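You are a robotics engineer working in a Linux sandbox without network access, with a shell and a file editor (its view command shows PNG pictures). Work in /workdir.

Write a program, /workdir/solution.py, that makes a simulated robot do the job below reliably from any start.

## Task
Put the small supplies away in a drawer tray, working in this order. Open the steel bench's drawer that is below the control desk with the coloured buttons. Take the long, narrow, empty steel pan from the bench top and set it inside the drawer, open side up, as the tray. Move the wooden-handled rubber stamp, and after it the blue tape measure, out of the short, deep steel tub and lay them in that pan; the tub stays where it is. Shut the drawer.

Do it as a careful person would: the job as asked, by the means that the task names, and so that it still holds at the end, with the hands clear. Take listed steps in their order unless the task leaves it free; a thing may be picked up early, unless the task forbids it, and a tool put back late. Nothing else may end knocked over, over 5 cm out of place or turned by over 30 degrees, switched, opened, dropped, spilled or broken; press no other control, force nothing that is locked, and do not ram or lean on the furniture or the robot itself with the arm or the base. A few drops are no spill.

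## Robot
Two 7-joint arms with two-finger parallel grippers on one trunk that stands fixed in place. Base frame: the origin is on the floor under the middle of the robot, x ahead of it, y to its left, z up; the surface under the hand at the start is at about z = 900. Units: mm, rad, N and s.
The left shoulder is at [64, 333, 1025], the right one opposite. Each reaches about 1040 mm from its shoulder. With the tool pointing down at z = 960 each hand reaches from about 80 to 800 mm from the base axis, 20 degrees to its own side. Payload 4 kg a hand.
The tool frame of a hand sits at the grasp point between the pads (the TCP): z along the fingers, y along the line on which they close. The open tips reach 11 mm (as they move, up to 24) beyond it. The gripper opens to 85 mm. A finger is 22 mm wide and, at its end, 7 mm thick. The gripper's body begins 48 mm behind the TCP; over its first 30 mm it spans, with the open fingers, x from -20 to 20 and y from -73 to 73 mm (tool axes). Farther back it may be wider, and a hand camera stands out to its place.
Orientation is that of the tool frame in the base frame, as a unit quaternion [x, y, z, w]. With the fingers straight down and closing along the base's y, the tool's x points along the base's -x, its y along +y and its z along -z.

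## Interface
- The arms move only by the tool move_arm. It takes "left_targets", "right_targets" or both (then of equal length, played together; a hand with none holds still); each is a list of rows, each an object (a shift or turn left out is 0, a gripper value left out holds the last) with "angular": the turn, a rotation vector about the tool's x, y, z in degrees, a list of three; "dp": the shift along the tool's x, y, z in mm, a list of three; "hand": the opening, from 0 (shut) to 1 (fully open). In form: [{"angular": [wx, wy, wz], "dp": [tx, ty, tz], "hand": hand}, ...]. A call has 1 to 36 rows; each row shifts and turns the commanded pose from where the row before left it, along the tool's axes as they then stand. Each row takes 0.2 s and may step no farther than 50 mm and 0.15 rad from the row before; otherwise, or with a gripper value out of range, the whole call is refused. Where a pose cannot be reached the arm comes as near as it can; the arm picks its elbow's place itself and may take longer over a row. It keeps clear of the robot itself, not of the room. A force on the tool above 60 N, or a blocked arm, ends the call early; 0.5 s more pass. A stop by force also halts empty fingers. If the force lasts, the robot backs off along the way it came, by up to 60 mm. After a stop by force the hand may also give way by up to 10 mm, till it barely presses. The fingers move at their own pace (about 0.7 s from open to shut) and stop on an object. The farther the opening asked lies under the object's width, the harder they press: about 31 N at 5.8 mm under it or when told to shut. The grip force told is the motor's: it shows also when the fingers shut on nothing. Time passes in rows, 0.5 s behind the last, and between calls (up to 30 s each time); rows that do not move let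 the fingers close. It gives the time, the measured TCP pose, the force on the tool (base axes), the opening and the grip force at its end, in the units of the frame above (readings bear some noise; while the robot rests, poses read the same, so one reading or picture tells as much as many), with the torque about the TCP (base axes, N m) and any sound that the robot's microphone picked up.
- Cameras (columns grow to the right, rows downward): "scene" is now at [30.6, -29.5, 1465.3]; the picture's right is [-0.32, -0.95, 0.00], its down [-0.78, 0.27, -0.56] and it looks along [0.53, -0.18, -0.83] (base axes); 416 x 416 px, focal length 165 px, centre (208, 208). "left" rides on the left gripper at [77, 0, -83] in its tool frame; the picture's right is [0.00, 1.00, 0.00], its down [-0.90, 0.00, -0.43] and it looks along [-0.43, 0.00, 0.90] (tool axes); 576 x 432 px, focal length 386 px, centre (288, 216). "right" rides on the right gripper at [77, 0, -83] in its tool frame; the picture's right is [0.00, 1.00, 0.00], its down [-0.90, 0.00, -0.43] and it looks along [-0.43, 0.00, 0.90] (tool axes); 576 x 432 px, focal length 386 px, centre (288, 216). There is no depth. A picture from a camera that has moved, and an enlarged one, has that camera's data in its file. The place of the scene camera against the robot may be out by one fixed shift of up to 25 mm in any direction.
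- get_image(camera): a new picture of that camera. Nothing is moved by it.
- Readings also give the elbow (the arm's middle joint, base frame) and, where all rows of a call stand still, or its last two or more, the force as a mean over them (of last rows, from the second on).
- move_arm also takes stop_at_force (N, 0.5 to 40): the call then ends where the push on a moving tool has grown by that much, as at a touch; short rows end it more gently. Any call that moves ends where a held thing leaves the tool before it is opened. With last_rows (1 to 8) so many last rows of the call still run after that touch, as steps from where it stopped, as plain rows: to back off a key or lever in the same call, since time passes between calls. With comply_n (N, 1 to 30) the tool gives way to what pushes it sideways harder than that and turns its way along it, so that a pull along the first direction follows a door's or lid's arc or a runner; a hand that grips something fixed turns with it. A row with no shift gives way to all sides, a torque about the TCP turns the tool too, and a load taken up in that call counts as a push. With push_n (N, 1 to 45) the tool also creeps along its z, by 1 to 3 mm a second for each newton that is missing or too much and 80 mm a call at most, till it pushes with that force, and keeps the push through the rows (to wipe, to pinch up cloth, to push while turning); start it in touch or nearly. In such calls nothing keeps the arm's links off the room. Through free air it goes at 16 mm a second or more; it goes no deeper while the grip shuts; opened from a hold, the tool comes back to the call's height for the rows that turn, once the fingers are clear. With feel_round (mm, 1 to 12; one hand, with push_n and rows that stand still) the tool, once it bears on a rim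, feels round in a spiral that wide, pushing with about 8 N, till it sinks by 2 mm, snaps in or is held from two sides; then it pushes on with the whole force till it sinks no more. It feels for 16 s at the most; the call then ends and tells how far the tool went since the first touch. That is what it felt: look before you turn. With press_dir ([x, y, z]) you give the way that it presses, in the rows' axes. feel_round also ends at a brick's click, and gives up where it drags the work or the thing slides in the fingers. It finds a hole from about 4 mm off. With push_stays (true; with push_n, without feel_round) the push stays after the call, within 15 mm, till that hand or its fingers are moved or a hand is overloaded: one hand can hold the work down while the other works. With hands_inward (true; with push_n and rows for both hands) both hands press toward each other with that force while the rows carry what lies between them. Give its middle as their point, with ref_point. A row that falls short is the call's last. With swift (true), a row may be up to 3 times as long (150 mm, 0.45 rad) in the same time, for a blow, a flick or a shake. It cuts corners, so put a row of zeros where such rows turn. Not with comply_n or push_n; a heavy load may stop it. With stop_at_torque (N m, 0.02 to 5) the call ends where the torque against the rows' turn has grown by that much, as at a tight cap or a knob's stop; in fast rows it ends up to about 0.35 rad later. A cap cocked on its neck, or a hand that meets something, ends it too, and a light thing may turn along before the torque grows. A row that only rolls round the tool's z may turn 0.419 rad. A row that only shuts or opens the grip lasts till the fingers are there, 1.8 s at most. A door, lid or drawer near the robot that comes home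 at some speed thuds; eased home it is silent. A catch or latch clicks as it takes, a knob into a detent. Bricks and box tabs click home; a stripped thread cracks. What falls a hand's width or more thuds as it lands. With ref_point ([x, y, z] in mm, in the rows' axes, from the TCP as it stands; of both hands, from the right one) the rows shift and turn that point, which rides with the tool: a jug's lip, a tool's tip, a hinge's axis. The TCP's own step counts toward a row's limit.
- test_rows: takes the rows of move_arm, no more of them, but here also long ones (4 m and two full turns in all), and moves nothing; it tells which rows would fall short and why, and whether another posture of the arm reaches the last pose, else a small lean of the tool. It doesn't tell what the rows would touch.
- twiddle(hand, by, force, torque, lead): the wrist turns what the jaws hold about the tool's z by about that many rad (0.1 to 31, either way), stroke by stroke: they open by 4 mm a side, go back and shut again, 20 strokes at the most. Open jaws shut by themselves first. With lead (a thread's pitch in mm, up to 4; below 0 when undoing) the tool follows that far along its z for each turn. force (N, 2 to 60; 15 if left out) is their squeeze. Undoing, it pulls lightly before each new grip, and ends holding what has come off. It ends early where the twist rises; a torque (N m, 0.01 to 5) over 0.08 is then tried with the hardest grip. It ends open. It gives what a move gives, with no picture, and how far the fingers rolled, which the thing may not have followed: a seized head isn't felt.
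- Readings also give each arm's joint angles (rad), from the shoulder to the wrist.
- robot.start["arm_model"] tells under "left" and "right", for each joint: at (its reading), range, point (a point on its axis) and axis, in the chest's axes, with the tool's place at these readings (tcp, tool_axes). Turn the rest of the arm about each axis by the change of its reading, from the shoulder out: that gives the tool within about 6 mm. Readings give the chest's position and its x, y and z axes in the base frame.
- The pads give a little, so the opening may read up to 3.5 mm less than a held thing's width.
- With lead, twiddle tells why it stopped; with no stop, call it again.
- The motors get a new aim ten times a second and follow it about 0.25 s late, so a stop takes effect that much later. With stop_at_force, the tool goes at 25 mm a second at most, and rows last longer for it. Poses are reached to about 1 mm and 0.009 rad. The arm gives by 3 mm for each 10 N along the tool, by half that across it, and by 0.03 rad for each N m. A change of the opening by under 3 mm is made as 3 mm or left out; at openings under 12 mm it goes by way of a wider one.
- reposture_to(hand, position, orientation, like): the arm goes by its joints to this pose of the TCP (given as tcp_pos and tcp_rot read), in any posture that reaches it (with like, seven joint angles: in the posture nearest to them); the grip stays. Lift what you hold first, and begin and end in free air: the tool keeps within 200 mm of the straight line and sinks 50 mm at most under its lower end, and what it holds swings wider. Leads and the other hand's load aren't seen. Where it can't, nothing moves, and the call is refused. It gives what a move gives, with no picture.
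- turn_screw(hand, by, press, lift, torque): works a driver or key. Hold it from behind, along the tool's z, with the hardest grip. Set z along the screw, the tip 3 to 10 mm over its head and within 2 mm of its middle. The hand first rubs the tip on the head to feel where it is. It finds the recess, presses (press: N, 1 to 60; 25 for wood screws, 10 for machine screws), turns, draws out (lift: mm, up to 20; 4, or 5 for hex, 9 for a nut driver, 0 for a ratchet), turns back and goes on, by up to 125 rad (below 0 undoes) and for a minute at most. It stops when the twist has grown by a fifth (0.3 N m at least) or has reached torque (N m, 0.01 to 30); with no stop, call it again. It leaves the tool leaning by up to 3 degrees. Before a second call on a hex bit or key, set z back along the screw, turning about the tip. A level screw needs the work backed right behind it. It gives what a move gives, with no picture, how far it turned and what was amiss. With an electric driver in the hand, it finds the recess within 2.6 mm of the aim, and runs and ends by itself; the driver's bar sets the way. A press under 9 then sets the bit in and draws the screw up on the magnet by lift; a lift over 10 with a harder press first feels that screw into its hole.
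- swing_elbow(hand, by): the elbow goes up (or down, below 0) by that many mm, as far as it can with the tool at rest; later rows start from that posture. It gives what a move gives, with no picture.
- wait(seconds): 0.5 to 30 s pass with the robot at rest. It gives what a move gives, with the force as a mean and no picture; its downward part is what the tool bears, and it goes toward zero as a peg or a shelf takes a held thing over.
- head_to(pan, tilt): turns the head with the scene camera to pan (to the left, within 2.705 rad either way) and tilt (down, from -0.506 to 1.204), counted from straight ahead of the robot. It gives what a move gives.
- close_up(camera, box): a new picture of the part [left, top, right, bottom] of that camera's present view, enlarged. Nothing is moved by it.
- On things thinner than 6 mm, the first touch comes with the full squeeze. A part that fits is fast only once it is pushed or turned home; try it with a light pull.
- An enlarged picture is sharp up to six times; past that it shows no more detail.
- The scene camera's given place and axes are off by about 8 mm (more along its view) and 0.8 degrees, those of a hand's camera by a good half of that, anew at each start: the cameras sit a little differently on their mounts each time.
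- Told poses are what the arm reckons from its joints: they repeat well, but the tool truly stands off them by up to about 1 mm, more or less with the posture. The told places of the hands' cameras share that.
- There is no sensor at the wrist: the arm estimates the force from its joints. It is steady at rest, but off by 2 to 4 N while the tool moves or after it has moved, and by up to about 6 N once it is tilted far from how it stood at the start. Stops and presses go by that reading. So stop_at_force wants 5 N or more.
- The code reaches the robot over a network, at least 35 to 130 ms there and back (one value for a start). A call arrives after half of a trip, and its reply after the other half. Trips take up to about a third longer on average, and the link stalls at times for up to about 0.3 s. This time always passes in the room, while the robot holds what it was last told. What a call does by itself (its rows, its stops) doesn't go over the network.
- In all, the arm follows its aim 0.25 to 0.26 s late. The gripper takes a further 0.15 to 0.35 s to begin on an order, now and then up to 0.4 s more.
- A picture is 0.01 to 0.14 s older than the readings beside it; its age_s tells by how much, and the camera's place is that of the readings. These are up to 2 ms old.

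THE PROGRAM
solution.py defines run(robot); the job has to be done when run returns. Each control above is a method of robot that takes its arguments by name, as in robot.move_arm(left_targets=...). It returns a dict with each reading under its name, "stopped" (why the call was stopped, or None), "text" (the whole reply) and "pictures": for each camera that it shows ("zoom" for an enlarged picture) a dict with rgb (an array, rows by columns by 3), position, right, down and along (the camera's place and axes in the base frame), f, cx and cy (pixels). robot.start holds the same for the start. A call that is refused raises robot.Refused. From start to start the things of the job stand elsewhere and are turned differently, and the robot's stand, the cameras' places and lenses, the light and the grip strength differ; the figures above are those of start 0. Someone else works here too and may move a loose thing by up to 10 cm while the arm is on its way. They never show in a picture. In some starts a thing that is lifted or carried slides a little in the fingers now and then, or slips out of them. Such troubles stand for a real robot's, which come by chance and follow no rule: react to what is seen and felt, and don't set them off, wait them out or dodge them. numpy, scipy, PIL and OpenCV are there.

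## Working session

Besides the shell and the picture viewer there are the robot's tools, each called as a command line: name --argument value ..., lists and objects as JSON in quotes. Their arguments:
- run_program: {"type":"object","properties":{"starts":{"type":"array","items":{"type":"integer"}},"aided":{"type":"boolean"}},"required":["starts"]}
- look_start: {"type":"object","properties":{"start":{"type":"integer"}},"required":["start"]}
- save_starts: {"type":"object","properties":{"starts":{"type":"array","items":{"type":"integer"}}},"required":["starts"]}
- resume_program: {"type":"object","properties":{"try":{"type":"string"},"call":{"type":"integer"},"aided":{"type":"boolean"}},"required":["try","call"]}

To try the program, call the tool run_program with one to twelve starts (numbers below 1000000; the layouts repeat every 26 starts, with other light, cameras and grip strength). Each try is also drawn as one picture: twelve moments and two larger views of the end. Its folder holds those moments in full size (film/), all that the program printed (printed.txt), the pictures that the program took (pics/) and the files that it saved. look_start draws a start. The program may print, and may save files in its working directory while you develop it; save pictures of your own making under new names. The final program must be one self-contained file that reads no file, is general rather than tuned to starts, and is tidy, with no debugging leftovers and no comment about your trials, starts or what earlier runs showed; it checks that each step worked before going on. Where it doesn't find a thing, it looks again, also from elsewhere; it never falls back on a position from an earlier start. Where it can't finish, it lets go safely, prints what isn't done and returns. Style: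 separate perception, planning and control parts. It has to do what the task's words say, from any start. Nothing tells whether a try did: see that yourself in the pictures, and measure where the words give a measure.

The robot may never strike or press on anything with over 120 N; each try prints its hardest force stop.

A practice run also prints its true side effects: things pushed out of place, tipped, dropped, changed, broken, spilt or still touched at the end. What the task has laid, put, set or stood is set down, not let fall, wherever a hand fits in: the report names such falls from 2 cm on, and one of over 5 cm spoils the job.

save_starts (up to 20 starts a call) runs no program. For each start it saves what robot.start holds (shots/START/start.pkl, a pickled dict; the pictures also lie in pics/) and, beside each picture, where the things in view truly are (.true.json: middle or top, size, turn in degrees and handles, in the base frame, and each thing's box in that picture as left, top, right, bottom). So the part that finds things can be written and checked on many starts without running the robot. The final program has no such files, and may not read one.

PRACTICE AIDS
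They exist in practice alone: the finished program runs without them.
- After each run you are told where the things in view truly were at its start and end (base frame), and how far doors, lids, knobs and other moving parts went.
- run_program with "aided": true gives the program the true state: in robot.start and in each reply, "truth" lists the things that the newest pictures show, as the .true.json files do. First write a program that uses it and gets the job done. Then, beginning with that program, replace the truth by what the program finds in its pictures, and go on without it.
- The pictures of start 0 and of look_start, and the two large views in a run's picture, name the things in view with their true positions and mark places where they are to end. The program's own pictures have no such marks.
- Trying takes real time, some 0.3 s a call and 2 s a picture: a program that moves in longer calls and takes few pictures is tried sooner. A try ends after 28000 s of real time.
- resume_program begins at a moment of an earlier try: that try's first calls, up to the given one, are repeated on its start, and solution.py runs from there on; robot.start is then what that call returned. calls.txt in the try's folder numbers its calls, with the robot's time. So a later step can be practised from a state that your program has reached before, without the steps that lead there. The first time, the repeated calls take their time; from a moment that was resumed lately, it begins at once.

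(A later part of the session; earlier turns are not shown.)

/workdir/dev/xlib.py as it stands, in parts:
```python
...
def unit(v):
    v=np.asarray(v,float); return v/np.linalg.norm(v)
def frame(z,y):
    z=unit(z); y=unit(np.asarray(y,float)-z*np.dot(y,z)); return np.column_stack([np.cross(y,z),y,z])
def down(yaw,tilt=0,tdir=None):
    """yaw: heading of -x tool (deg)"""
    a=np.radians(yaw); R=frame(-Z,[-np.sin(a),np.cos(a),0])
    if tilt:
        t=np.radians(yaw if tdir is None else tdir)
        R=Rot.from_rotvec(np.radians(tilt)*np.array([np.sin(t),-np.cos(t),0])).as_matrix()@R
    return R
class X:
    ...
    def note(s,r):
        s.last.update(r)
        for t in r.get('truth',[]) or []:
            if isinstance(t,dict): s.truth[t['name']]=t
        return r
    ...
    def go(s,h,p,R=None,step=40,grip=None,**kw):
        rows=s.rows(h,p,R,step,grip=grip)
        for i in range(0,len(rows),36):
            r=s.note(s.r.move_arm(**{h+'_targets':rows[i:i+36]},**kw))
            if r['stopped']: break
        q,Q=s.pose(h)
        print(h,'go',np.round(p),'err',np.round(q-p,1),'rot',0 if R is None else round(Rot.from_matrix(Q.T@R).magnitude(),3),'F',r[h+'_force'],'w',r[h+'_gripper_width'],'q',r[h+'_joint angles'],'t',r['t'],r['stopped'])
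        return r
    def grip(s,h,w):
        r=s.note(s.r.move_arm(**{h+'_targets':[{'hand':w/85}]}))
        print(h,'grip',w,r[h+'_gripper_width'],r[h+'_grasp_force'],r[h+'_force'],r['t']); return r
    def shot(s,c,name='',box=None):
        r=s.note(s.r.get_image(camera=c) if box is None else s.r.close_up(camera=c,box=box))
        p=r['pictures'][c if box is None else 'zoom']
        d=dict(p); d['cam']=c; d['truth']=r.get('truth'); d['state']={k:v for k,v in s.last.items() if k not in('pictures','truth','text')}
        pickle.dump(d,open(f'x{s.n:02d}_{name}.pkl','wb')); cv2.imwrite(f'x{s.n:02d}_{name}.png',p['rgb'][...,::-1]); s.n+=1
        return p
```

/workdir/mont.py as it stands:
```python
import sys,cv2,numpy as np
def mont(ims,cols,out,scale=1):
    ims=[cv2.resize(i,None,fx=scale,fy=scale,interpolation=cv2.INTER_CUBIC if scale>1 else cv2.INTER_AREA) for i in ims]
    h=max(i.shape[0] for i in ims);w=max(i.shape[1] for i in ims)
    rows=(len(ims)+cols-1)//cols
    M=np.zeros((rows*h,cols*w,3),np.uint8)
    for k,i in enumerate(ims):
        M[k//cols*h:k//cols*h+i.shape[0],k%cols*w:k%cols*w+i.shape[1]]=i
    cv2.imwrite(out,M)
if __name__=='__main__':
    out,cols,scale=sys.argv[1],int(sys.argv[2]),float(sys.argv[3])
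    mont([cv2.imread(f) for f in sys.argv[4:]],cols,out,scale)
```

run_program --starts '[0]' --aided true

```text
start 0: the program ran to its end; ended at 25 s after 19 calls; force stops 0; side effects: none; picture: runs/004_start0/film.png
truly, at the start (base frame, mm): stationery drawer middle [733.0, -280.0, 771.0], slid to 0.0 (shut 0.0, open 380.0); small steel pan middle [605.0, -406.0, 932.0], turned 62.0 degrees; rubber stamp middle [873.0, -138.0, 943.0], turned -135.0 degrees; small pan top [605.0, -406.0, 904.0], turned 62.0 degrees; tape measure middle [824.0, -88.0, 937.0], turned -135.0 degrees; front flap of the packing case middle [575.0, -652.0, 1141.0], turned to 100.0 degrees (shut 0.0, open 125.0); left flap of the packing case middle [811.0, -652.0, 1137.0], turned to 100.0 degrees (shut 0.0, open 125.0); packing case middle [693.0, -771.0, 980.0], turned -135.0 degrees
truly, at the end (base frame, mm): stationery drawer middle [733.0, -280.0, 771.0], slid to 0.0 (shut 0.0, open 380.0); small steel pan middle [605.0, -406.0, 932.0], turned 62.0 degrees; rubber stamp middle [873.0, -138.0, 943.0], turned -135.0 degrees; small pan top [605.0, -406.0, 904.0], turned 62.0 degrees; tape measure middle [824.0, -88.0, 937.0], turned -135.0 degrees; scrap tub middle [849.0, -113.0, 940.0], turned -135.0 degrees; front flap of the packing case middle [575.0, -652.0, 1141.0], turned to 100.0 degrees (shut 0.0, open 125.0)
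truly, parts that move: stationery drawer slides from 0 (shut) to 380 (open) mm: 0 at the start, 0 to 0 on the way, 0 at the end; front flap of the packing case turns from 0 (shut) to 125 (open) degrees: 100 at the start, 100 to 100 on the way, 100 at the end; left flap of the packing case turns from 0 (shut) to 125 (open) degrees: 100 at the start, 100 to 100 on the way, 100 at the end
s', 'left_elbow', 'left hand out of reach, approached as far as the arm can', 'right_tcp_pos', 'right_tcp_rot', 'right_force', 'right_ft_torque', 'right_gripper_width', 'right_grasp_force', 'right_joint angles', 'right_elbow', "left joints allow a turn about the tool's z of", 'chest position', 'chest axes', 'head pan, tilt', 'truth', 'pictures']) dict_keys([])
t: 2.9
left_tcp_pos: [321.1, 328.5, 1281.9]
left_tcp_rot: [0.001, 1.0, 0.0, 0.002]
left_force: [1.0, -1.0, 0.1]
left_ft_torque: [0.08, -0.05, -0.05]
left_gripper_width: 85.1
left_grasp_force: 0.0
left_joint angles: [0.803, -0.084, 0.696, 1.15, 0.061, 2.053, 3.063]
left_elbow: [43.2, 357.0, 1444.1]
left hand out of reach, approached as far as the arm can: row 9 (row 9: joint 6, 7 at its end (1 is at the shoulder); short by 10.0 mm and 0.0 rad)
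right_tcp_pos: [452.4, -433.5, 1121.3]
right_tcp_rot: [-0.001, 1.0, 0.0, 0.001]
right_force: [0.9, 0.3, 0.4]
right_ft_torque: [0.09, 0.17, 0.01]
right_gripper_width: 85.1
right_grasp_force: 0.1
right_joint angles: [0.391, 0.269, 0.897, 1.389, -0.209, 1.58, -2.653]
right_elbow: [171.0, -293.0, 1429.2]
left joints allow a turn about the tool's z of: [0.0, -6.109]
chest position: [-0.0, -0.1, 1024.8]
chest axes: [[1.0, 0.0, 0.0], [0.0, 1.0, 0.0], [0.0, 0.0, 1.0]]
head pan, tilt: [-0.328, 0.972]
right go [ 300 -550 1300] err [ 19.8  15.6 -23.2] rot 0.003 F [1.3, 0.5, -0.5] w 85.1 q [-0.08, 0.127, 0.756, 0.995, -0.099, 2.051, -2.354] t 5.4 None
right go [ 500 -300 1250] err [ 0.2 -0.2 -0.8] rot 0.007 F [0.7, -0.6, -0.5] w 85.1 q [0.728, 0.188, 0.881, 1.08, -0.176, 1.679, -3.063] t 8.1 None
right go [ 600 -250 1200] err [-0.4 -0.2 -0.1] rot 0.006 F [0.1, -1.3, -0.1] w 85.1 q [0.489, 0.445, 0.757, 0.906, -0.435, 1.653, -2.693] t 9.6 None
right go [ 300 -450 1300] err [ 30.   20.5 -11.6] rot 0.048 F [0.7, 0.8, -0.2] w 85.1 q [0.922, -0.045, 1.241, 1.08, 0.028, 2.051, -2.773] t 13.1 None
left go [ 421.   31. 1040.] err [0.7 0.1 1. ] rot 0.005 F [-0.1, -1.3, 0.9] w 85.1 q [2.843, -0.517, 1.724, 1.691, 0.637, 1.152, 2.693] t 17.8 None
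left go [492. -40. 840.] err [ 0.5 -1.5  1.2] rot 0.007 F [1.0, 0.0, 1.1] w 85.1 q [3.023, -1.045, 2.009, 2.204, 2.367, 0.824, 1.344] t 20.6 None
left go [541. -89. 790.] err [-0.   0.6 -1.3] rot 0.006 F [1.5, -0.7, 1.8] w 85.1 q [3.03, -1.494, 2.0, 2.117, 2.899, 1.094, 1.36] t 22.6 None
left go [ 556. -104.  990.] err [  -9.3   11.  -129.8] rot 0.676 F [-0.2, -0.8, 3.2] w 85.1 q [3.058, -1.375, 1.573, 1.854, 1.983, 1.168, 2.016] t 24.6 None
```

```bash
cd /workdir; ls runs/004_start0 runs/004_start0/pics; head -c 2500 runs/004_start0/printed.txt; cat runs/004_start0/calls.txt | cut -c1-200 | head -8; cd runs/004_start0; f=$(find . -name 'x0[3-8]*.png' | sort); python3 /workdir/mont.py /workdir/v/a.png 3 1 $f;  python3 /workdir/mont.py /workdir/v/b.png 3 1 $(find . -name 'x0[0-2]*.png' | sort)
```

```text
runs/004_start0:
calls.txt
film
film.png
pics
printed.txt
solution.py
x00_scene.pkl
x00_scene.png
x01_zoom.pkl
x01_zoom.png
x02_zoom.pkl
x02_zoom.png
x03_top.pkl
x03_top.png
x04_top.pkl
x04_top.png
x05_front.pkl
x05_front.png
x06_front.pkl
x06_front.png
x07_front.pkl
x07_front.png
x08_front.pkl
x08_front.png

runs/004_start0/pics:
000_left.json
000_left.png
000_right.json
000_right.png
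000_scene.json
000_scene.png
005_scene.json
005_scene.png
006_zoom.json
006_zoom.png
007_zoom.json
007_zoom.png
009_right.json
009_right.png
011_right.json
011_right.png
015_left.json
015_left.png
018_left.json
018_left.png
020_left.json
020_left.png
022_left.json
022_left.png
<class 'list'> [{'name': 'stationery drawer', 'centre': [733.0, -280.0, 771.0], 'handles': [[598.0, -146.0, 790.0]], 'moves': 'slides', 'axis': [-0.71, 0.71, 0.0], 'now': 0.0, 'shut_open': [0.0, 380.0]}, {'name': 'small steel pan', 'centre': [605.0, -406.0, 932.0], 'size': [265.0, 162.0, 65.0], 'yaw': 62.0, 'tilt'
[ 598. -146.  790.] [-0.70710678  0.70710678  0.        ] [ 0.70710678  0.70710678 -0.        ]
{'stopped': None, 'text': 'right hand would fall short: row 1, 2 (row 1: joint 6 at its end (1 is at the shoulder); short by 293.0 mm and 0.0 rad; no clear posture reaches the last pose from here)', 'right hand would fall short': 'row 1, 2 (row 1: joint 6 at its end (1 is at the shoulder); short by 293.0 mm and 0.0 rad; no clear posture reaches the last pose from here)', 'truth': [{'name': 'stationery drawer', 'centre': [733.0, -280.0, 771.0], 'handles': [[598.0, -146.0, 790.0]], 'moves': 'slides', 'axis': [-0.71, 0.71, 0.0], 'now': 0.0, 'shut_open': [0.0, 380.0]}, {'name': 'small steel pan', 'centre': [605.0, -406.0, 932.0], 'size': [265.0, 162.0, 65.0], 'yaw': 62.0, 'tilt': 0, 'foot_top_z': [900.0, 965.0]}, {'name': 'rubber stamp', 'centre': [873.0, -138.0, 943.0], 'size': [62.0, 32.0, 78.0], 'yaw': -135.0, 'tilt': 0, 'foot_top_z': [904.0, 982.0], 'handles': [[873.0, -138.0, 965.0]]}, {'name': 'small pan', 'top': [605.0, -406.0, 904.0], 'size': [210.0, 107.0], 'yaw': 62.0}, {'name': 'tape measure', 'centre': [824.0, -88.0, 937.0], 'size': [72.0, 32.0, 67.0], 'yaw': -135.0, 'tilt': 1, 'foot_top_z':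 [904.0, 971.0]}, {'name': 'front flap of the packing case', 'centre': [575.0, -652.0, 1141.0], 'handles': [[567.0, -644.0, 1205.0]], 'moves': 'turns', 'axis': [-0.71, -0.71, 0.0], 'pivot': [584.0, -662.0, 1066.0], 'now': 100.0, 'shut_open': [0.0, 125.0]}, {'name': 'left flap of the packing case', 'centre': [811.0, -652.0, 1137.0], 'handles': [[819.0, -644.0, 1201.0]], 'moves': 'turns', 'axis': [-0.71, 0.71, 0.0], 'pivot': [802.0, -662.0, 1062.0], 'now': 100.0, 'shut_open': [0.0, 125.0]}, {'name': 'packing case', 'centre': [693.0, -771.0, 980.0], 'size': [312.0, 312.0, 160.0], 'yaw': -135.0, 'tilt': 0, 'foot_top_z': [900.0, 1060.0]}], 'pictures': {}}
left go [ 300  450 1300] err [  21.1 -121.5  -18.1] rot 0.004 F [1.0, -1.0, 0.1] w 85.1 q [0.803, -0.084, 0.696, 1.15, 0.061, 2.053, 3.063] t 2.9 None
dict_keys(['stopped', 'text', 't', 'left_tcp_pos', 'left_tcp_rot', 'left_force', 'left_ft_torque', 'left_gripper_width', 'left_grasp_force', 'left_joint angles', 1 0.1 s test_rows
2 2.9 s move_arm
3 5.4 s move_arm
4 5.5 s get_image
5 5.6 s close_up
6 5.7 s close_up
7 8.1 s move_arm
8 8.2 s get_image
```

View /workdir/v/a.png

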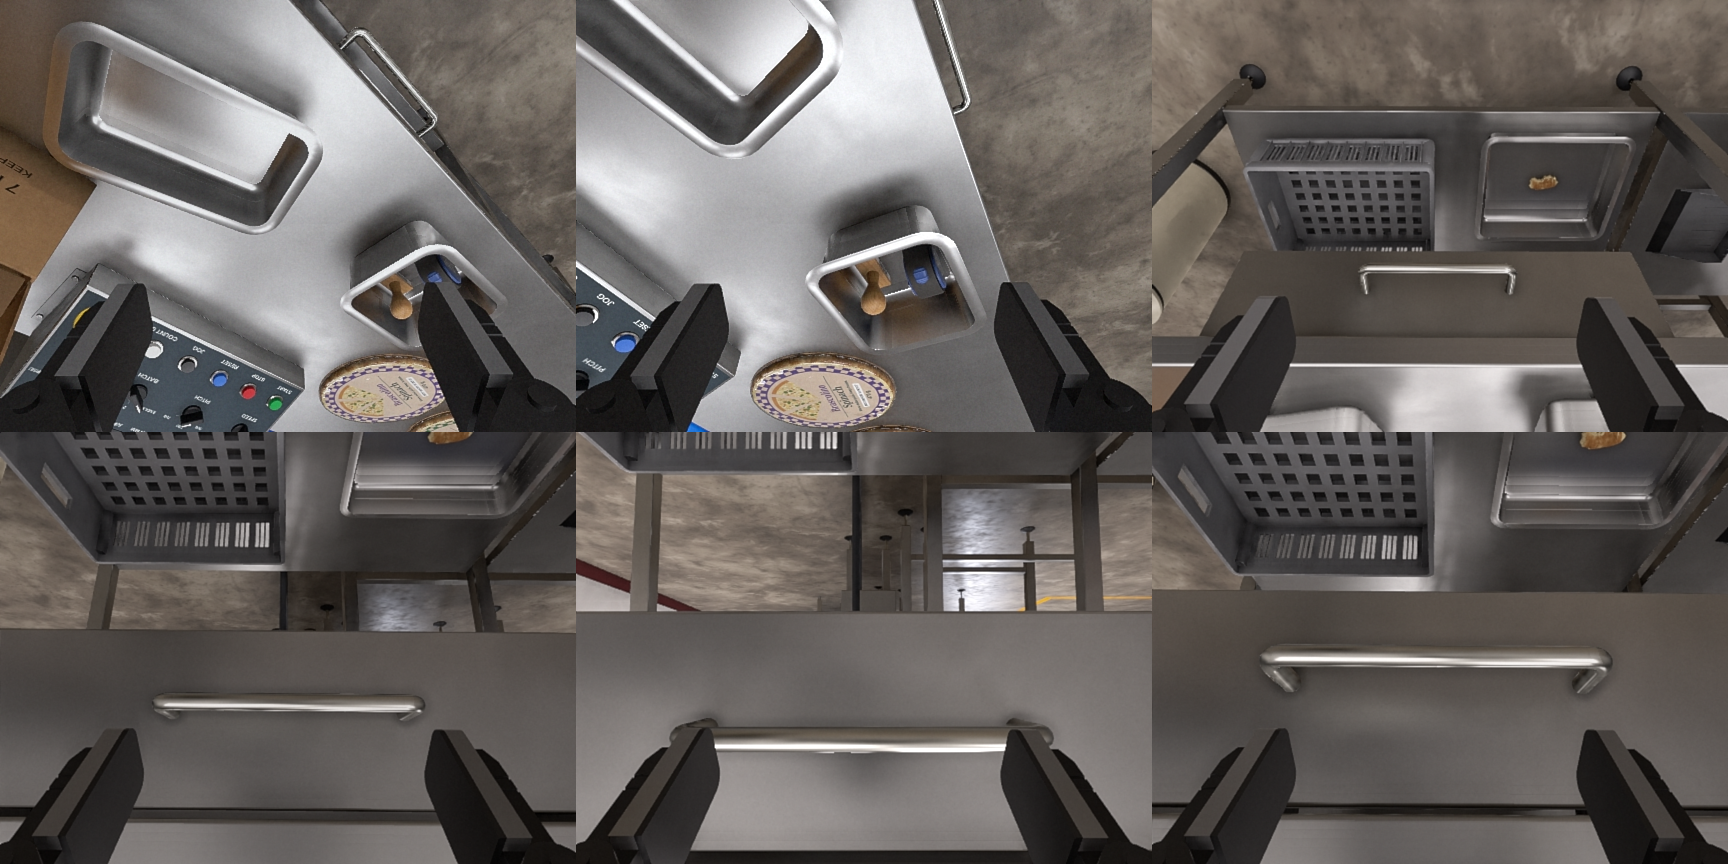

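View /workdir/v/b.png

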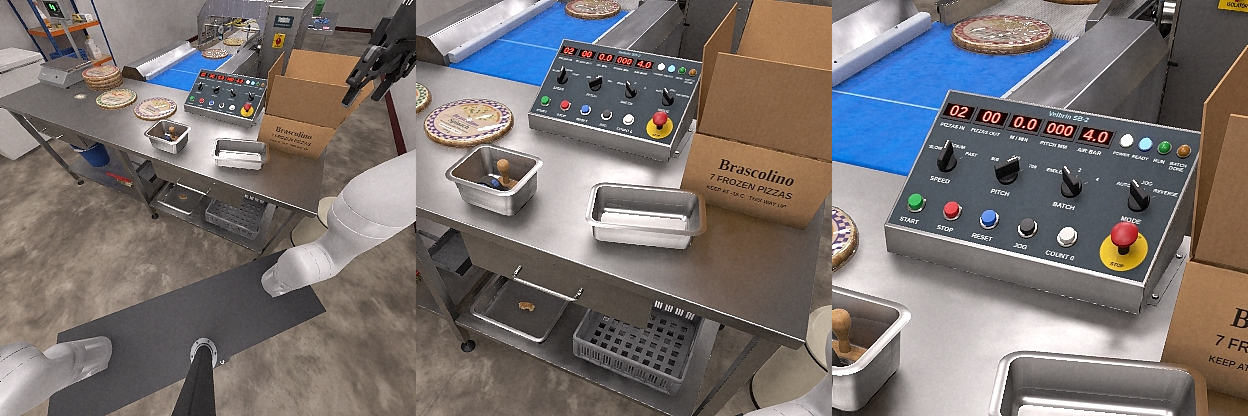

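```bash
cd /workdir; cat > dev/geo.py <<'E'
import numpy as np,pickle,cv2
def load(f): return pickle.load(open(f,'rb'))
def ray(p,u,v):
    d=p['along']+p['right']*(u-p['cx'])/p['f']+p['down']*(v-p['cy'])/p['f']; return d/np.linalg.norm(d)
def proj(p,P):
    d=np.asarray(P)-p['position']; z=d@p['along']
    return np.stack([p['cx']+p['f']*(d@p['right'])/z,p['cy']+p['f']*(d@p['down'])/z],-1)
def tri(obs):
    A=np.zeros((3,3));b=np.zeros(3)
    for p,u,v in obs:
        d=ray(p,u,v);M=np.eye(3)-np.outer(d,d);A+=M;b+=M@p['position']
    return np.linalg.solve(A,b)
def onz(p,u,v,z):
    d=ray(p,u,v); return p['position']+d*(z-p['position'][2])/d[2]
def rect(p,o,a,b,ra,rb,res=1):
    A,B=np.meshgrid(np.arange(ra[0],ra[1],res),np.arange(rb[0],rb[1],res))
    P=o+A[...,None]*a+B[...,None]*b
    uv=(proj(p,P)-0.5).astype(np.float32)
    im=cv2.remap(p['rgb'][...,::-1],uv[...,0],uv[...,1],cv2.INTER_LINEAR)
    im[(P-p['position'])@p['along']<0]=0
    return im
def grid(im,ra,rb,res=1,step=50):
    im=im.copy()
    for x in np.arange(np.ceil(ra[0]/step)*step,ra[1],step):
        i=int((x-ra[0])/res); cv2.line(im,(i,0),(i,8),(0,255,255),1); cv2.putText(im,str(int(x)),(i-10,20),0,0.3,(0,255,255))
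        for y in np.arange(np.ceil(rb[0]/step)*step,rb[1],step): cv2.circle(im,(i,int((y-rb[0])/res)),1,(0,255,255),-1)
    for y in np.arange(np.ceil(rb[0]/step)*step,rb[1],step):
        j=int((y-rb[0])/res); cv2.putText(im,str(int(y)),(2,j+3),0,0.3,(0,255,255))
    return im
E
cat > t.py <<'E'
import sys; sys.path.insert(0,'dev')
from geo import *
import glob
P=[load(f) for f in sorted(glob.glob('runs/004_start0/x*.pkl'))]
H=np.array([598,-146,790.]); n=np.array([-1,1,0])/2**.5; u=np.array([1,1,0])/2**.5
def b(X): d=X-H; return np.round([d@u,d@n,X[2]],1)
print('handle ends',b(tri([(P[5],1361-1152,271),(P[6],157,703-432),(P[8],1266-1152,657-432)])),b(tri([(P[5],1514-1152,271),(P[6],421,705-432),(P[8],1607-1152,660-432)])))
print('roots',b(tri([(P[5],1367-1152,293),(P[8],1291-1152,687-432),(P[7],708-576,724-432)])),b(tri([(P[5],1511-1152,293),(P[8],1582-1152,688-432),(P[7],1015-576,725-432)])))
def line(obs):
    A=[];B=[]
    for p,v in obs:
        d=ray(p,288,v); c=p['position']-H; m=np.array([-d[2],d@n]); A.append(m);B.append(m@[c@n,p['position'][2]])
    return np.linalg.lstsq(np.array(A),np.array(B),rcond=None)[0].round(1)
print('front bottom',line([(P[5],252),(P[6],631-432),(P[7],612-432),(P[8],592-432)]))
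print('front top',line([(P[5],337),(P[6],810-432),(P[7],850-432),(P[8],805-432)]))
for v in(345,365): d=ray(P[5],288,v); print(v,b(P[5]['position']),d@n,d[2], b(onz(P[5],288,v,900)))
print('corners',b(onz(P[5],1242-1152,252,700)),b(onz(P[5],1633-1152,252,700)))
for k in (0,1,3): print('edge', b(onz(P[3],292,2,900)),b(onz(P[3],574,305,900)),b(onz(P[4],913-576,0,900)),b(onz(P[4],1008-576,280,900))); break
from mont import mont
o=np.array([598,-146,900.]);ra=(-900,1100);rb=(-900,300)
mont([grid(rect(P[0],o,-u,n,(-1100,900),rb,2),(-1100,900),rb,2,100),grid(rect(P[1],o,-u,n,(-500,900),rb,2),(-500,900),rb,2,100)],2,'v/a.png')
E
python3 t.py
```

```text
handle ends [-92.5  -4.9 791.7] [ 92.   -3.7 793.1]
roots [-92.9 -47.5 791.4] [ 93.5 -47.5 792.4]
front bottom [-44.5 721.7]
front top [-37.6 862.4]
345 [8.000e-01 3.463e+02 1.103e+03] -0.856142083130876 -0.5167276470036557 [  2.2   9.9 900. ]
365 [8.000e-01 3.463e+02 1.103e+03] -0.8789275251488032 -0.47694232038416334 [  2.3 -27.8 900. ]
corners [-290.8  -66.6  700. ] [291.4 -67.9 700. ]
edge [-182.7  -26.6  900. ] [495.7 -13.  900. ] [-74.6 -26.6 900. ] [319.5 -24.7 900. ]
```

View /workdir/v/a.png

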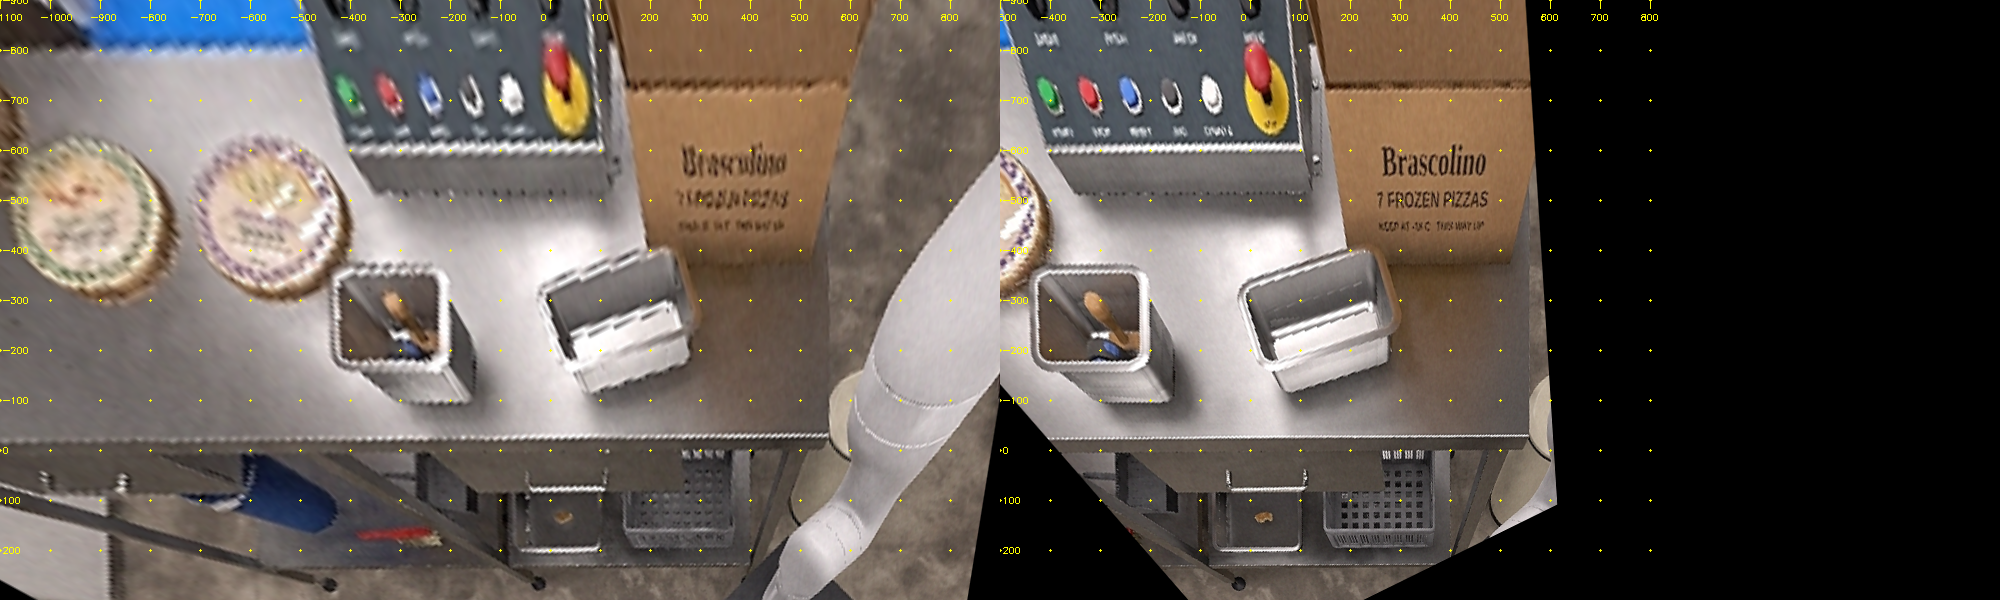

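```bash
cd /workdir; ls runs/004_start0/film; python3 -c "
import cv2,glob
for f in sorted(glob.glob('runs/004_start0/film/*'))[:2]+['runs/004_start0/film.png']: print(f,cv2.imread(f).shape)"
```

```text
00_0s.png
01_0s.png
02_5s.png
03_5s.png
04_5s.png
05_5s.png
06_13s.png
07_13s.png
08_21s.png
09_21s.png
10_25s.png
11_25s.png
runs/004_start0/film/00_0s.png (400, 640, 3)
runs/004_start0/film/01_0s.png (400, 640, 3)
runs/004_start0/film.png (1000, 1280, 3)
```

View /workdir/runs/004_start0/film.png

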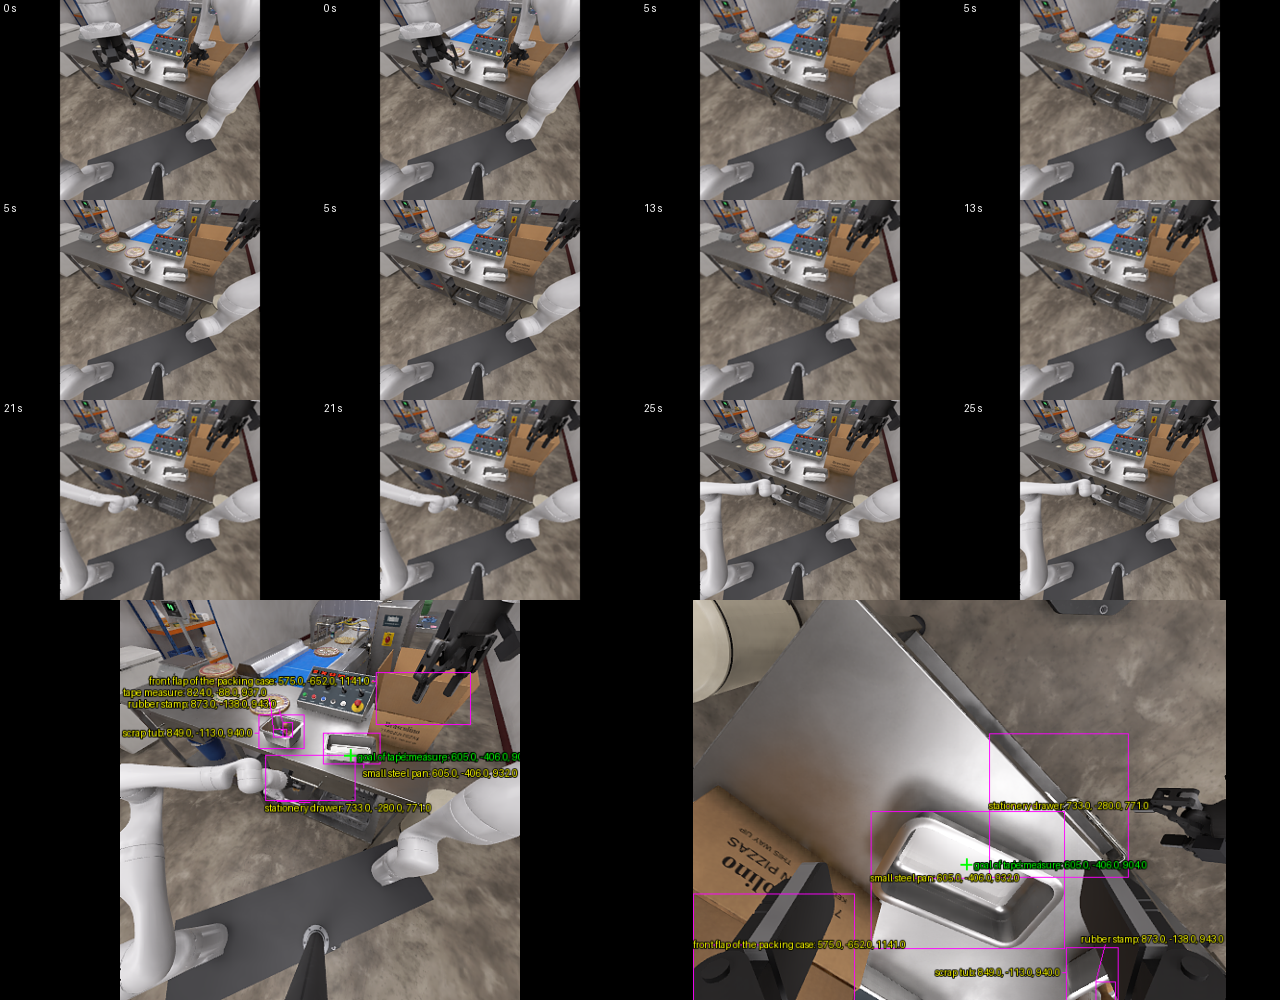

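```bash
cd /workdir; cat > dev/kin.py <<'E'
class Kinematics:
    """Forward and inverse kinematics of one arm, for many postures at once."""

    def __init__(self, start, side):
        model = start['arm_model'][side]
        chest, axes = np.array(start['chest position']), np.array(start['chest axes'])
        self.at = np.array(model['at'])
        self.low, self.high = np.array(model['range']).T
        self.points = chest + np.array(model['point']) @ axes
        self.axes = np.array([unit(a) for a in np.array(model['axis']) @ axes])
        self.tcp = chest + np.array(model['tcp']) @ axes
        self.tool = Rot.from_matrix((np.array(model['tool_axes']) @ axes).T).as_matrix()
        self.skew = np.array([np.cross(np.eye(3), a) for a in self.axes])
        self.skew2 = self.skew @ self.skew

    def forward(self, q):
        """Tool places, tool axes, joint points and joint axes for the postures q (n x 7)."""
        turn = np.atleast_2d(q) - self.at
        count = len(turn)
        rot, shift = np.tile(np.eye(3), (count, 1, 1)), np.zeros((count, 3))
        points, axes = np.empty((count, 7, 3)), np.empty((count, 7, 3))
        for j in range(7):
            points[:, j] = rot @ self.points[j] + shift
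            axes[:, j] = rot @ self.axes[j]
            angle = turn[:, j, None, None]
            rot = rot @ (np.eye(3) + np.sin(angle) * self.skew[j] + (1 - np.cos(angle)) * self.skew2[j])
            shift = points[:, j] - rot @ self.points[j]
        return rot @ self.tcp + shift, rot @ self.tool, points, axes

    def solve(self, q, place, rot, rounds=40, margin=0.0):
        """Damped least squares from the postures q; gives the postures and which of them arrived."""
        q = np.array(np.atleast_2d(q), float)
        for step in range(rounds + 1):
            now, now_rot, points, axes = self.forward(q)
            error = np.hstack([(place - now) / 300, Rot.from_matrix(rot @ now_rot.transpose(0, 2, 1)).as_rotvec()])
            size = np.linalg.norm(error, axis=1)
            if step == rounds or size.max() < 1e-3:
                return q, size < 4e-3
            jac = np.concatenate([np.cross(axes, now[:, None] - points) / 300, axes], axis=2)
            for _ in range(2):
                gram = jac.transpose(0, 2, 1) @ jac + (1e-4 + 0.05 * size[:, None, None] ** 2) * np.eye(6)
                change = (jac @ np.linalg.solve(gram, error[..., None]))[..., 0]
                stuck = ((q <= self.low + margin) & (change < 0)) | ((q >= self.high - margin) & (change > 0))
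                if not stuck.any():
                    break
                jac = jac * ~stuck[..., None]
            change *= np.minimum(1, 0.5 / np.maximum(np.abs(change).max(axis=1, keepdims=True), 1e-9))
            q = np.clip(q + change, self.low + margin, self.high - margin)
E
cat > t.py <<'E'
exec(open('dev/xlib.py').read()); exec(open('dev/kin.py').read())
import glob,time
st=pickle.load(open('shots/0/start.pkl','rb'))
K={s:Kinematics(st,s) for s in('left','right')}
P=[pickle.load(open(f,'rb'))['state'] for f in sorted(glob.glob('runs/004_start0/x*.pkl'))]
def pose(S,h): return np.array(S[h+'_tcp_pos']),Rot.from_quat(S[h+'_tcp_rot']).as_matrix()
for h,idx in(('right',[0,3,4,5]),('left',[0,5,6,7,8])):
  prev=st
  for i in idx:
    S=P[i]; p,R=pose(S,h); q=np.array(S[h+'_joint angles'])
    f,F,pts,_=K[h].forward(q)
    p0,R0=pose(prev,h); qq=np.array(prev[h+'_joint angles']); rv=Rot.from_matrix(R0.T@R).as_rotvec()
    for t in np.linspace(0,1,30): qq,ok=K[h].solve(qq,p0+t*(p-p0),R0@Rot.from_rotvec(rv*t).as_matrix())
    print(h,np.round(f[0]-p,1),round(Rot.from_matrix(F[0].T@R).magnitude(),4),np.round(pts[0,3]-S[h+'_elbow'],1),q,np.round(qq[0]-q,2),ok)
    prev=S
t=time.time(); k=K['right']; q0=np.random.uniform(k.low,k.high,(500,7)); q,ok=k.solve(q0,np.array([598,-146,790]),down(-45,30)); print(time.time()-t,ok.mean())
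E
python3 t.py
```

```text
right [-0.6 -0.2  0.2] 0.0009 [-0.1  0.1 -0.4] [-0.08   0.127  0.756  0.995 -0.099  2.051 -2.354] [-0.6  -0.01 -0.77 -0.02  0.1  -0.01 -0.12] [ True]
right [-0.2  0.1  0.5] 0.0017 [-0.6 -0.2  0.2] [ 0.728  0.188  0.881  1.08  -0.176  1.679 -3.063] [ 0.03  0.    0.04  0.   -0.01  0.    0.01] [ True]
right [ 0.1  0.7 -0.5] 0.0041 [-0.1 -0.4 -0.3] [ 0.489  0.445  0.757  0.906 -0.435  1.653 -2.693] [ 0.02  0.    0.04  0.   -0.02  0.    0.01] [ True]
right [-0.3 -0.1  0.1] 0.0028 [ 0.1 -0.8  0.3] [ 0.918 -0.044  1.241  1.079  0.026  2.053 -2.772] [-0.08 -0.   -0.09  0.01  0.   -0.01 -0.  ] [False]
left [0.1 0.  0.4] 0.001 [-0.   0.1  0.3] [ 0.801 -0.084  0.693  1.148  0.063  2.051  3.063] [ 0.02 -0.01  0.01  0.01  0.01 -0.01 -0.01] [False]
left [ 0.2 -0.8  0.7] 0.0032 [ 0.2 -1.1 -0.4] [ 2.843 -0.517  1.724  1.691  0.637  1.152  2.693] [ 0.06  0.12  0.21  0.   -0.17 -0.08  0.16] [ True]
left [-0.   0.4 -0.4] 0.0021 [0.1 0.3 0.2] [ 3.023 -1.045  2.009  2.204  2.367  0.824  1.344] [ 0.03  0.06  0.07 -0.    0.04 -0.06 -0.08] [ True]
left [-0.6 -0.5 -0.2] 0.0021 [-0.2 -0.8 -0.1] [ 3.03  -1.494  2.     2.117  2.899  1.094  1.36 ] [ 0.02  0.06  0.06 -0.    0.02 -0.02 -0.09] [ True]
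left [-0.4  0.3 -0.3] 0.0017 [-0.1 -0.6 -0.1] [ 3.058 -1.375  1.573  1.854  1.983  1.168  2.016] [-0.    0.08  0.09 -0.   -0.04 -0.1  -0.04] [False]
0.08709192276000977 0.616
```

```bash
cd /workdir; cat > dev/e2.py <<'E'
def posture(x,K,h,poses,seed=0):
    k=K[h]; q0=np.array(x.last[h+'_joint angles']); rng=np.random.default_rng(seed)
    q,ok=k.solve(rng.uniform(k.low,k.high,(600,7)),*poses[0],margin=0.1); q=q[ok]; s=q.copy(); m=np.minimum(q-k.low,k.high-q).min(1); el=k.forward(q)[2][:,3,2]
    for (p0,R0),(p,R) in zip(poses,poses[1:]):
        rv=Rot.from_matrix(R0.T@R).as_rotvec()
        for t in np.linspace(0,1,12)[1:]:
            q,ok=k.solve(q,p0+t*(p-p0),R0@Rot.from_rotvec(rv*t).as_matrix(),rounds=8)
            q,s,m,el=q[ok],s[ok],m[ok],el[ok]; m=np.minimum(m,np.minimum(q-k.low,k.high-q).min(1)); el=np.minimum(el,k.forward(q)[2][:,3,2])
    c=np.abs(s-q0).sum(1)*0.2-3*np.minimum(m,0.4)-el/100; i=c.argmin(); print('posture',s[i].round(2),m[i],el[i])
    r=x.note(x.r.reposture_to(hand=h,position=list(map(float,poses[0][0])),orientation=Rot.from_matrix(poses[0][1]).as_quat().tolist(),like=s[i].tolist()))
    print('  ->',r[h+'_joint angles'],r[h+'_tcp_pos'],r['t'],r['stopped'])
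def run(robot):
    x=X(robot); K={s:Kinematics(robot.start,s) for s in('left','right')}
    d=x.truth['stationery drawer']; H=np.array(d['handles'][0]); n=unit(d['axis']); u=np.cross(n,Z)
    posture(x,K,'left',[(np.array([450,450,1150.]),down(45))])
    posture(x,K,'right',[(np.array([480,-150,1150.]),down(60))])
    x.note(robot.head_to(pan=-0.25,tilt=0.5))
    x.shot('scene','hand',[148,148,268,268])
    posture(x,K,'left',[(np.array([450,200,1150.]),frame([0.3,-1,-0.3],[1,0,0]))]); x.shot('left','hand')
    x.go('left',[450,450,1150])
    posture(x,K,'left',[(np.array([350,450,800.]),frame([-0.3,-0.7,-0.8],[1,-0.5,0]))]); x.shot('left','stand')
    x.go('left',[400,450,1100])
    x.note(robot.head_to(pan=-0.2,tilt=0.95))
    R=frame(down(-45,30)[:,2],down(-45,30)[:,0]); z=R[:,2]
    R2=frame(down(-45,10)[:,2],down(-45,10)[:,0])
    posture(x,K,'right',[(H-z*250,R),(H,R),(H+n*80,R),(H+n*340,R2)])
    x.grip('right',40)
    x.go('right',H-z*80,R); x.shot('right','pre')
    x.go('right',H,R,step=15); x.shot('right','at'); x.shot('scene','at',[148,108,268,228])
    x.grip('right',0)
    x.go('right',H+n*80,R,step=8); 
    x.go('right',H+n*200,R,step=15,comply_n=10); x.shot('right','pull')
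    x.go('right',H+n*340,R2,step=15)
    x.grip('right',40)
    p,Q=x.pose('right'); x.go('right',p-Q[:,2]*120); x.go('right',H+n*200+Z*330)
    posture(x,K,'right',[(H+n*200+Z*300,down(45,20))]); x.shot('right','in')
    x.go('right',H+n*150+Z*300+u*150,down(45,20)); x.shot('right','in')
    x.go('right',H+n*250+Z*250,down(15,20)); x.shot('right','in')
    x.go('right',[450,-350,1200]); x.shot('scene','open'); x.shot('scene','open',[100,100,300,300])
E
cat dev/xlib.py dev/kin.py dev/e2.py > solution.py
```

```text
(no output)
```

run_program --starts '[5]' --aided true

```text
start 5: the program ran to its end; ended at 85 s after 35 calls; force stops 1, the hardest at 61 N; side effects: paper drawer is still touched; picture: runs/005_start5/film.png
truly, at the start (base frame, mm): stationery drawer middle [627.0, -245.0, 771.0], slid to 0.0 (shut 0.0, open 380.0); small steel pan middle [687.0, -361.0, 932.0], turned -64.0 degrees; rubber stamp middle [767.0, -103.0, 943.0], turned -135.0 degrees; small pan top [687.0, -361.0, 904.0], turned -64.0 degrees; tape measure middle [718.0, -53.0, 937.0], turned -135.0 degrees; front flap of the packing case middle [469.0, -617.0, 1141.0], turned to 100.0 degrees (shut 0.0, open 125.0)
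truly, at the end (base frame, mm): stationery drawer middle [456.0, -74.0, 771.0], slid to 241.7 (shut 0.0, open 380.0); small steel pan middle [687.0, -361.0, 932.0], turned -64.0 degrees; inside of the stationery drawer top [497.0, -115.0, 735.0], turned -135.0 degrees; rubber stamp middle [767.0, -103.0, 943.0], turned -135.0 degrees; small pan top [687.0, -361.0, 904.0], turned -64.0 degrees; tape measure middle [718.0, -53.0, 937.0], turned -135.0 degrees; front flap of the packing case middle [469.0, -617.0, 1141.0], turned to 100.0 degrees (shut 0.0, open 125.0); left flap of the packing case middle [705.0, -617.0, 1137.0], turned to 100.0 degrees (shut 0.0, open 125.0); duct tape middle [444.0, -274.0, 759.0], turned -135.0 degrees; emergency stop middle [795.0, -549.0, 991.0], slid to 0.0 (shut 0.0, open 9.0)
truly, parts that move: stationery drawer slides from 0 (shut) to 380 (open) mm: 0 at the start, 0 to 241.8 on the way, 241.7 at the end; front flap of the packing case turns from 0 (shut) to 125 (open) degrees: 100 at the start, 100 to 100 on the way, 100 at the end; left flap of the packing case turns from 0 (shut) to 125 (open) degrees: 100 at the start, 100 to 100 on the way, 100 at the end; emergency stop slides from 0 (shut) to 9 (open) mm: 0 at the start, 0 to 0 on the way, 0 at the end
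 1.475, -0.976, 1.95, -0.803] t 32.3 None
posture [-0.73  0.88 -0.04  1.71 -0.3   1.26 -0.23] 0.7777448740633606 1291.6267281975609
  -> [-0.716, 0.885, -0.01, 1.707, -0.323, 1.272, -0.208] [350.0, 450.2, 800.3] 35.1 None
left go [ 400  450 1100] err [-0.5 -2.   0.1] rot 0 F [3.0, 0.1, 0.9] w 85.1 q [-0.66, 0.546, -0.03, 1.218, -0.391, 2.026, -0.553] t 37.5 None
posture [ 0.99  0.48 -0.11  1.51  0.56  1.37  2.67] 0.3876923772302212 1313.2882608934874
  -> [0.991, 0.476, -0.105, 1.508, 0.562, 1.37, 2.66] [403.7, -21.3, 1006.2] 54.4 None
right grip 40 40.3 0.1 [0.0, -2.6, -0.1] 55.8
right go [464. -82. 859.] err [ 0.7 -0.2  0.3] rot 0.005 F [-1.3, 2.0, -1.3] w 40.3 q [0.859, 0.644, -0.026, 1.765, 0.696, 0.915, 2.564] t 57.4 None
right go [ 492. -110.  790.] err [-1.1  1.7  1.1] rot 0.008 F [-3.1, 2.9, 0.7] w 40.3 q [0.822, 0.775, 0.031, 1.812, 0.81, 0.735, 2.47] t 59.3 None
right grip 0 11.5 28.8 [-1.8, -0.7, -0.6] 60.9
right go [435. -53. 790.] err [ 5.6 -7.  -0.3] rot 0.01 F [9.7, -11.8, -2.0] w 11.5 q [0.955, 0.791, 0.003, 1.782, 0.745, 0.826, 2.389] t 63.6 None
right go [351.  31. 790.] err [-0.6 -0.7 -0.3] rot 0.01 F [7.0, -11.6, -1.1] w 11.5 q [1.15, 0.846, -0.084, 1.635, 0.642, 1.018, 2.265] t 66.0 None
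right go [252. 130. 790.] err [ 68.2 -70.    3.7] rot 0.206 F [-1.6, -1.7, 3.3] w 11.5 q [1.082, 0.817, -0.195, 1.613, 0.574, 0.998, 2.32] t 68.3 stopped in row 8 (right hand): the force on the tool passed its limit at 61 N (the readings are from after the stop); the commanded pose is now the measured one
right grip 40 40.3 0.1 [0.2, 0.4, -1.5] 70.1
right go [290.  94. 905.] err [ 0.6  0.1 -2.4] rot 0 F [-1.1, -0.4, -1.6] w 40.3 q [1.121, 0.696, -0.269, 1.435, 0.499, 1.302, 2.382] t 71.7 None
right go [ 351.   31. 1120.] err [ 1.3 -0.7 -0.1] rot 0 F [-1.7, 1.1, -1.4] w 40.3 q [0.962, 0.461, -0.278, 1.112, 0.461, 1.754, 2.756] t 73.5 None
posture [ 0.03  0.28 -1.16  1.62  0.42  1.09  2.67] 0.38887222803225896 1430.438077071665
  -> [0.026, 0.279, -1.154, 1.627, 0.422, 1.087, 2.665] [350.7, 31.2, 1090.0] 76.8 None
right go [ 492.  102. 1090.] err [-0.5  0.6 -0.9] rot 0.003 F [-3.0, 1.7, 0.6] w 40.3 q [0.312, 0.639, -0.972, 1.133, 0.644, 1.286, 2.752] t 78.4 None
right go [ 315.   67. 1040.] err [ 0.2 -1.   0.9] rot 0.008 F [-1.1, 1.5, -0.4] w 40.3 q [0.567, 0.351, -0.836, 1.637, 0.63, 1.164, 1.822] t 80.1 None
right go [ 450 -350 1200] err [ 1.7  2.1 -0.5] rot 0 F [-0.4, -1.5, -0.4] w 40.3 q [1.541, -0.391, 1.136, 1.496, 0.394, 1.454, 3.056] t 85.0 None
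```

```bash
cd /workdir/runs/005_start5; head -c 900 printed.txt; python3 /workdir/mont.py /workdir/v/a.png 4 0.85 x*.png; ls x*.png | tr '\n' ' '
```

```text
posture [-0.39  0.23 -0.13  1.26  0.03  1.65  2.63] 0.3922305995899942 1434.5800649157384
  -> [-0.394, 0.23, -0.12, 1.264, 0.024, 1.648, 2.635] [449.9, 450.6, 1150.1] 3.4 None
posture [ 0.68  0.36  0.47  1.1  -0.16  1.71 -2.36] 0.33365022275599876 1417.3504619753667
  -> [0.689, 0.363, 0.482, 1.107, -0.171, 1.709, -2.354] [480.2, -150.5, 1149.9] 18.0 None
posture [-0.48  0.24 -0.    2.02 -1.24  1.53 -0.78] 0.5103395266346373 1434.0750489429695
  -> [-0.438, 0.232, 0.042, 2.021, -1.243, 1.541, -0.778] [449.9, 199.8, 1150.2] 30.2 None
left go [ 450  450 1150] err [-0.6  0.9 -1.4] rot 0 F [5.6, 1.0, -0.4] w 85.1 q [-0.953, 0.572, -0.037, 1.475, -0.976, 1.95, -0.803] t 32.3 None
posture [-0.73  0.88 -0.04  1.71 -0.3   1.26 -0.23] 0.7777448740633606 1291.6267281975609
  -> [-0.716, 0.885, -0.01, 1.707, -0.323, 1.272, -0.208] [350.0, 450.2, 800.3] 35.1 None
left go [ 400  450 1100] err [-0.5 x00_hand.png x01_hand.png x02_stand.png x03_pre.png x04_at.png x05_at.png x06_pull.png x07_in.png x08_in.png x09_in.png x10_open.png x11_open.png 
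```

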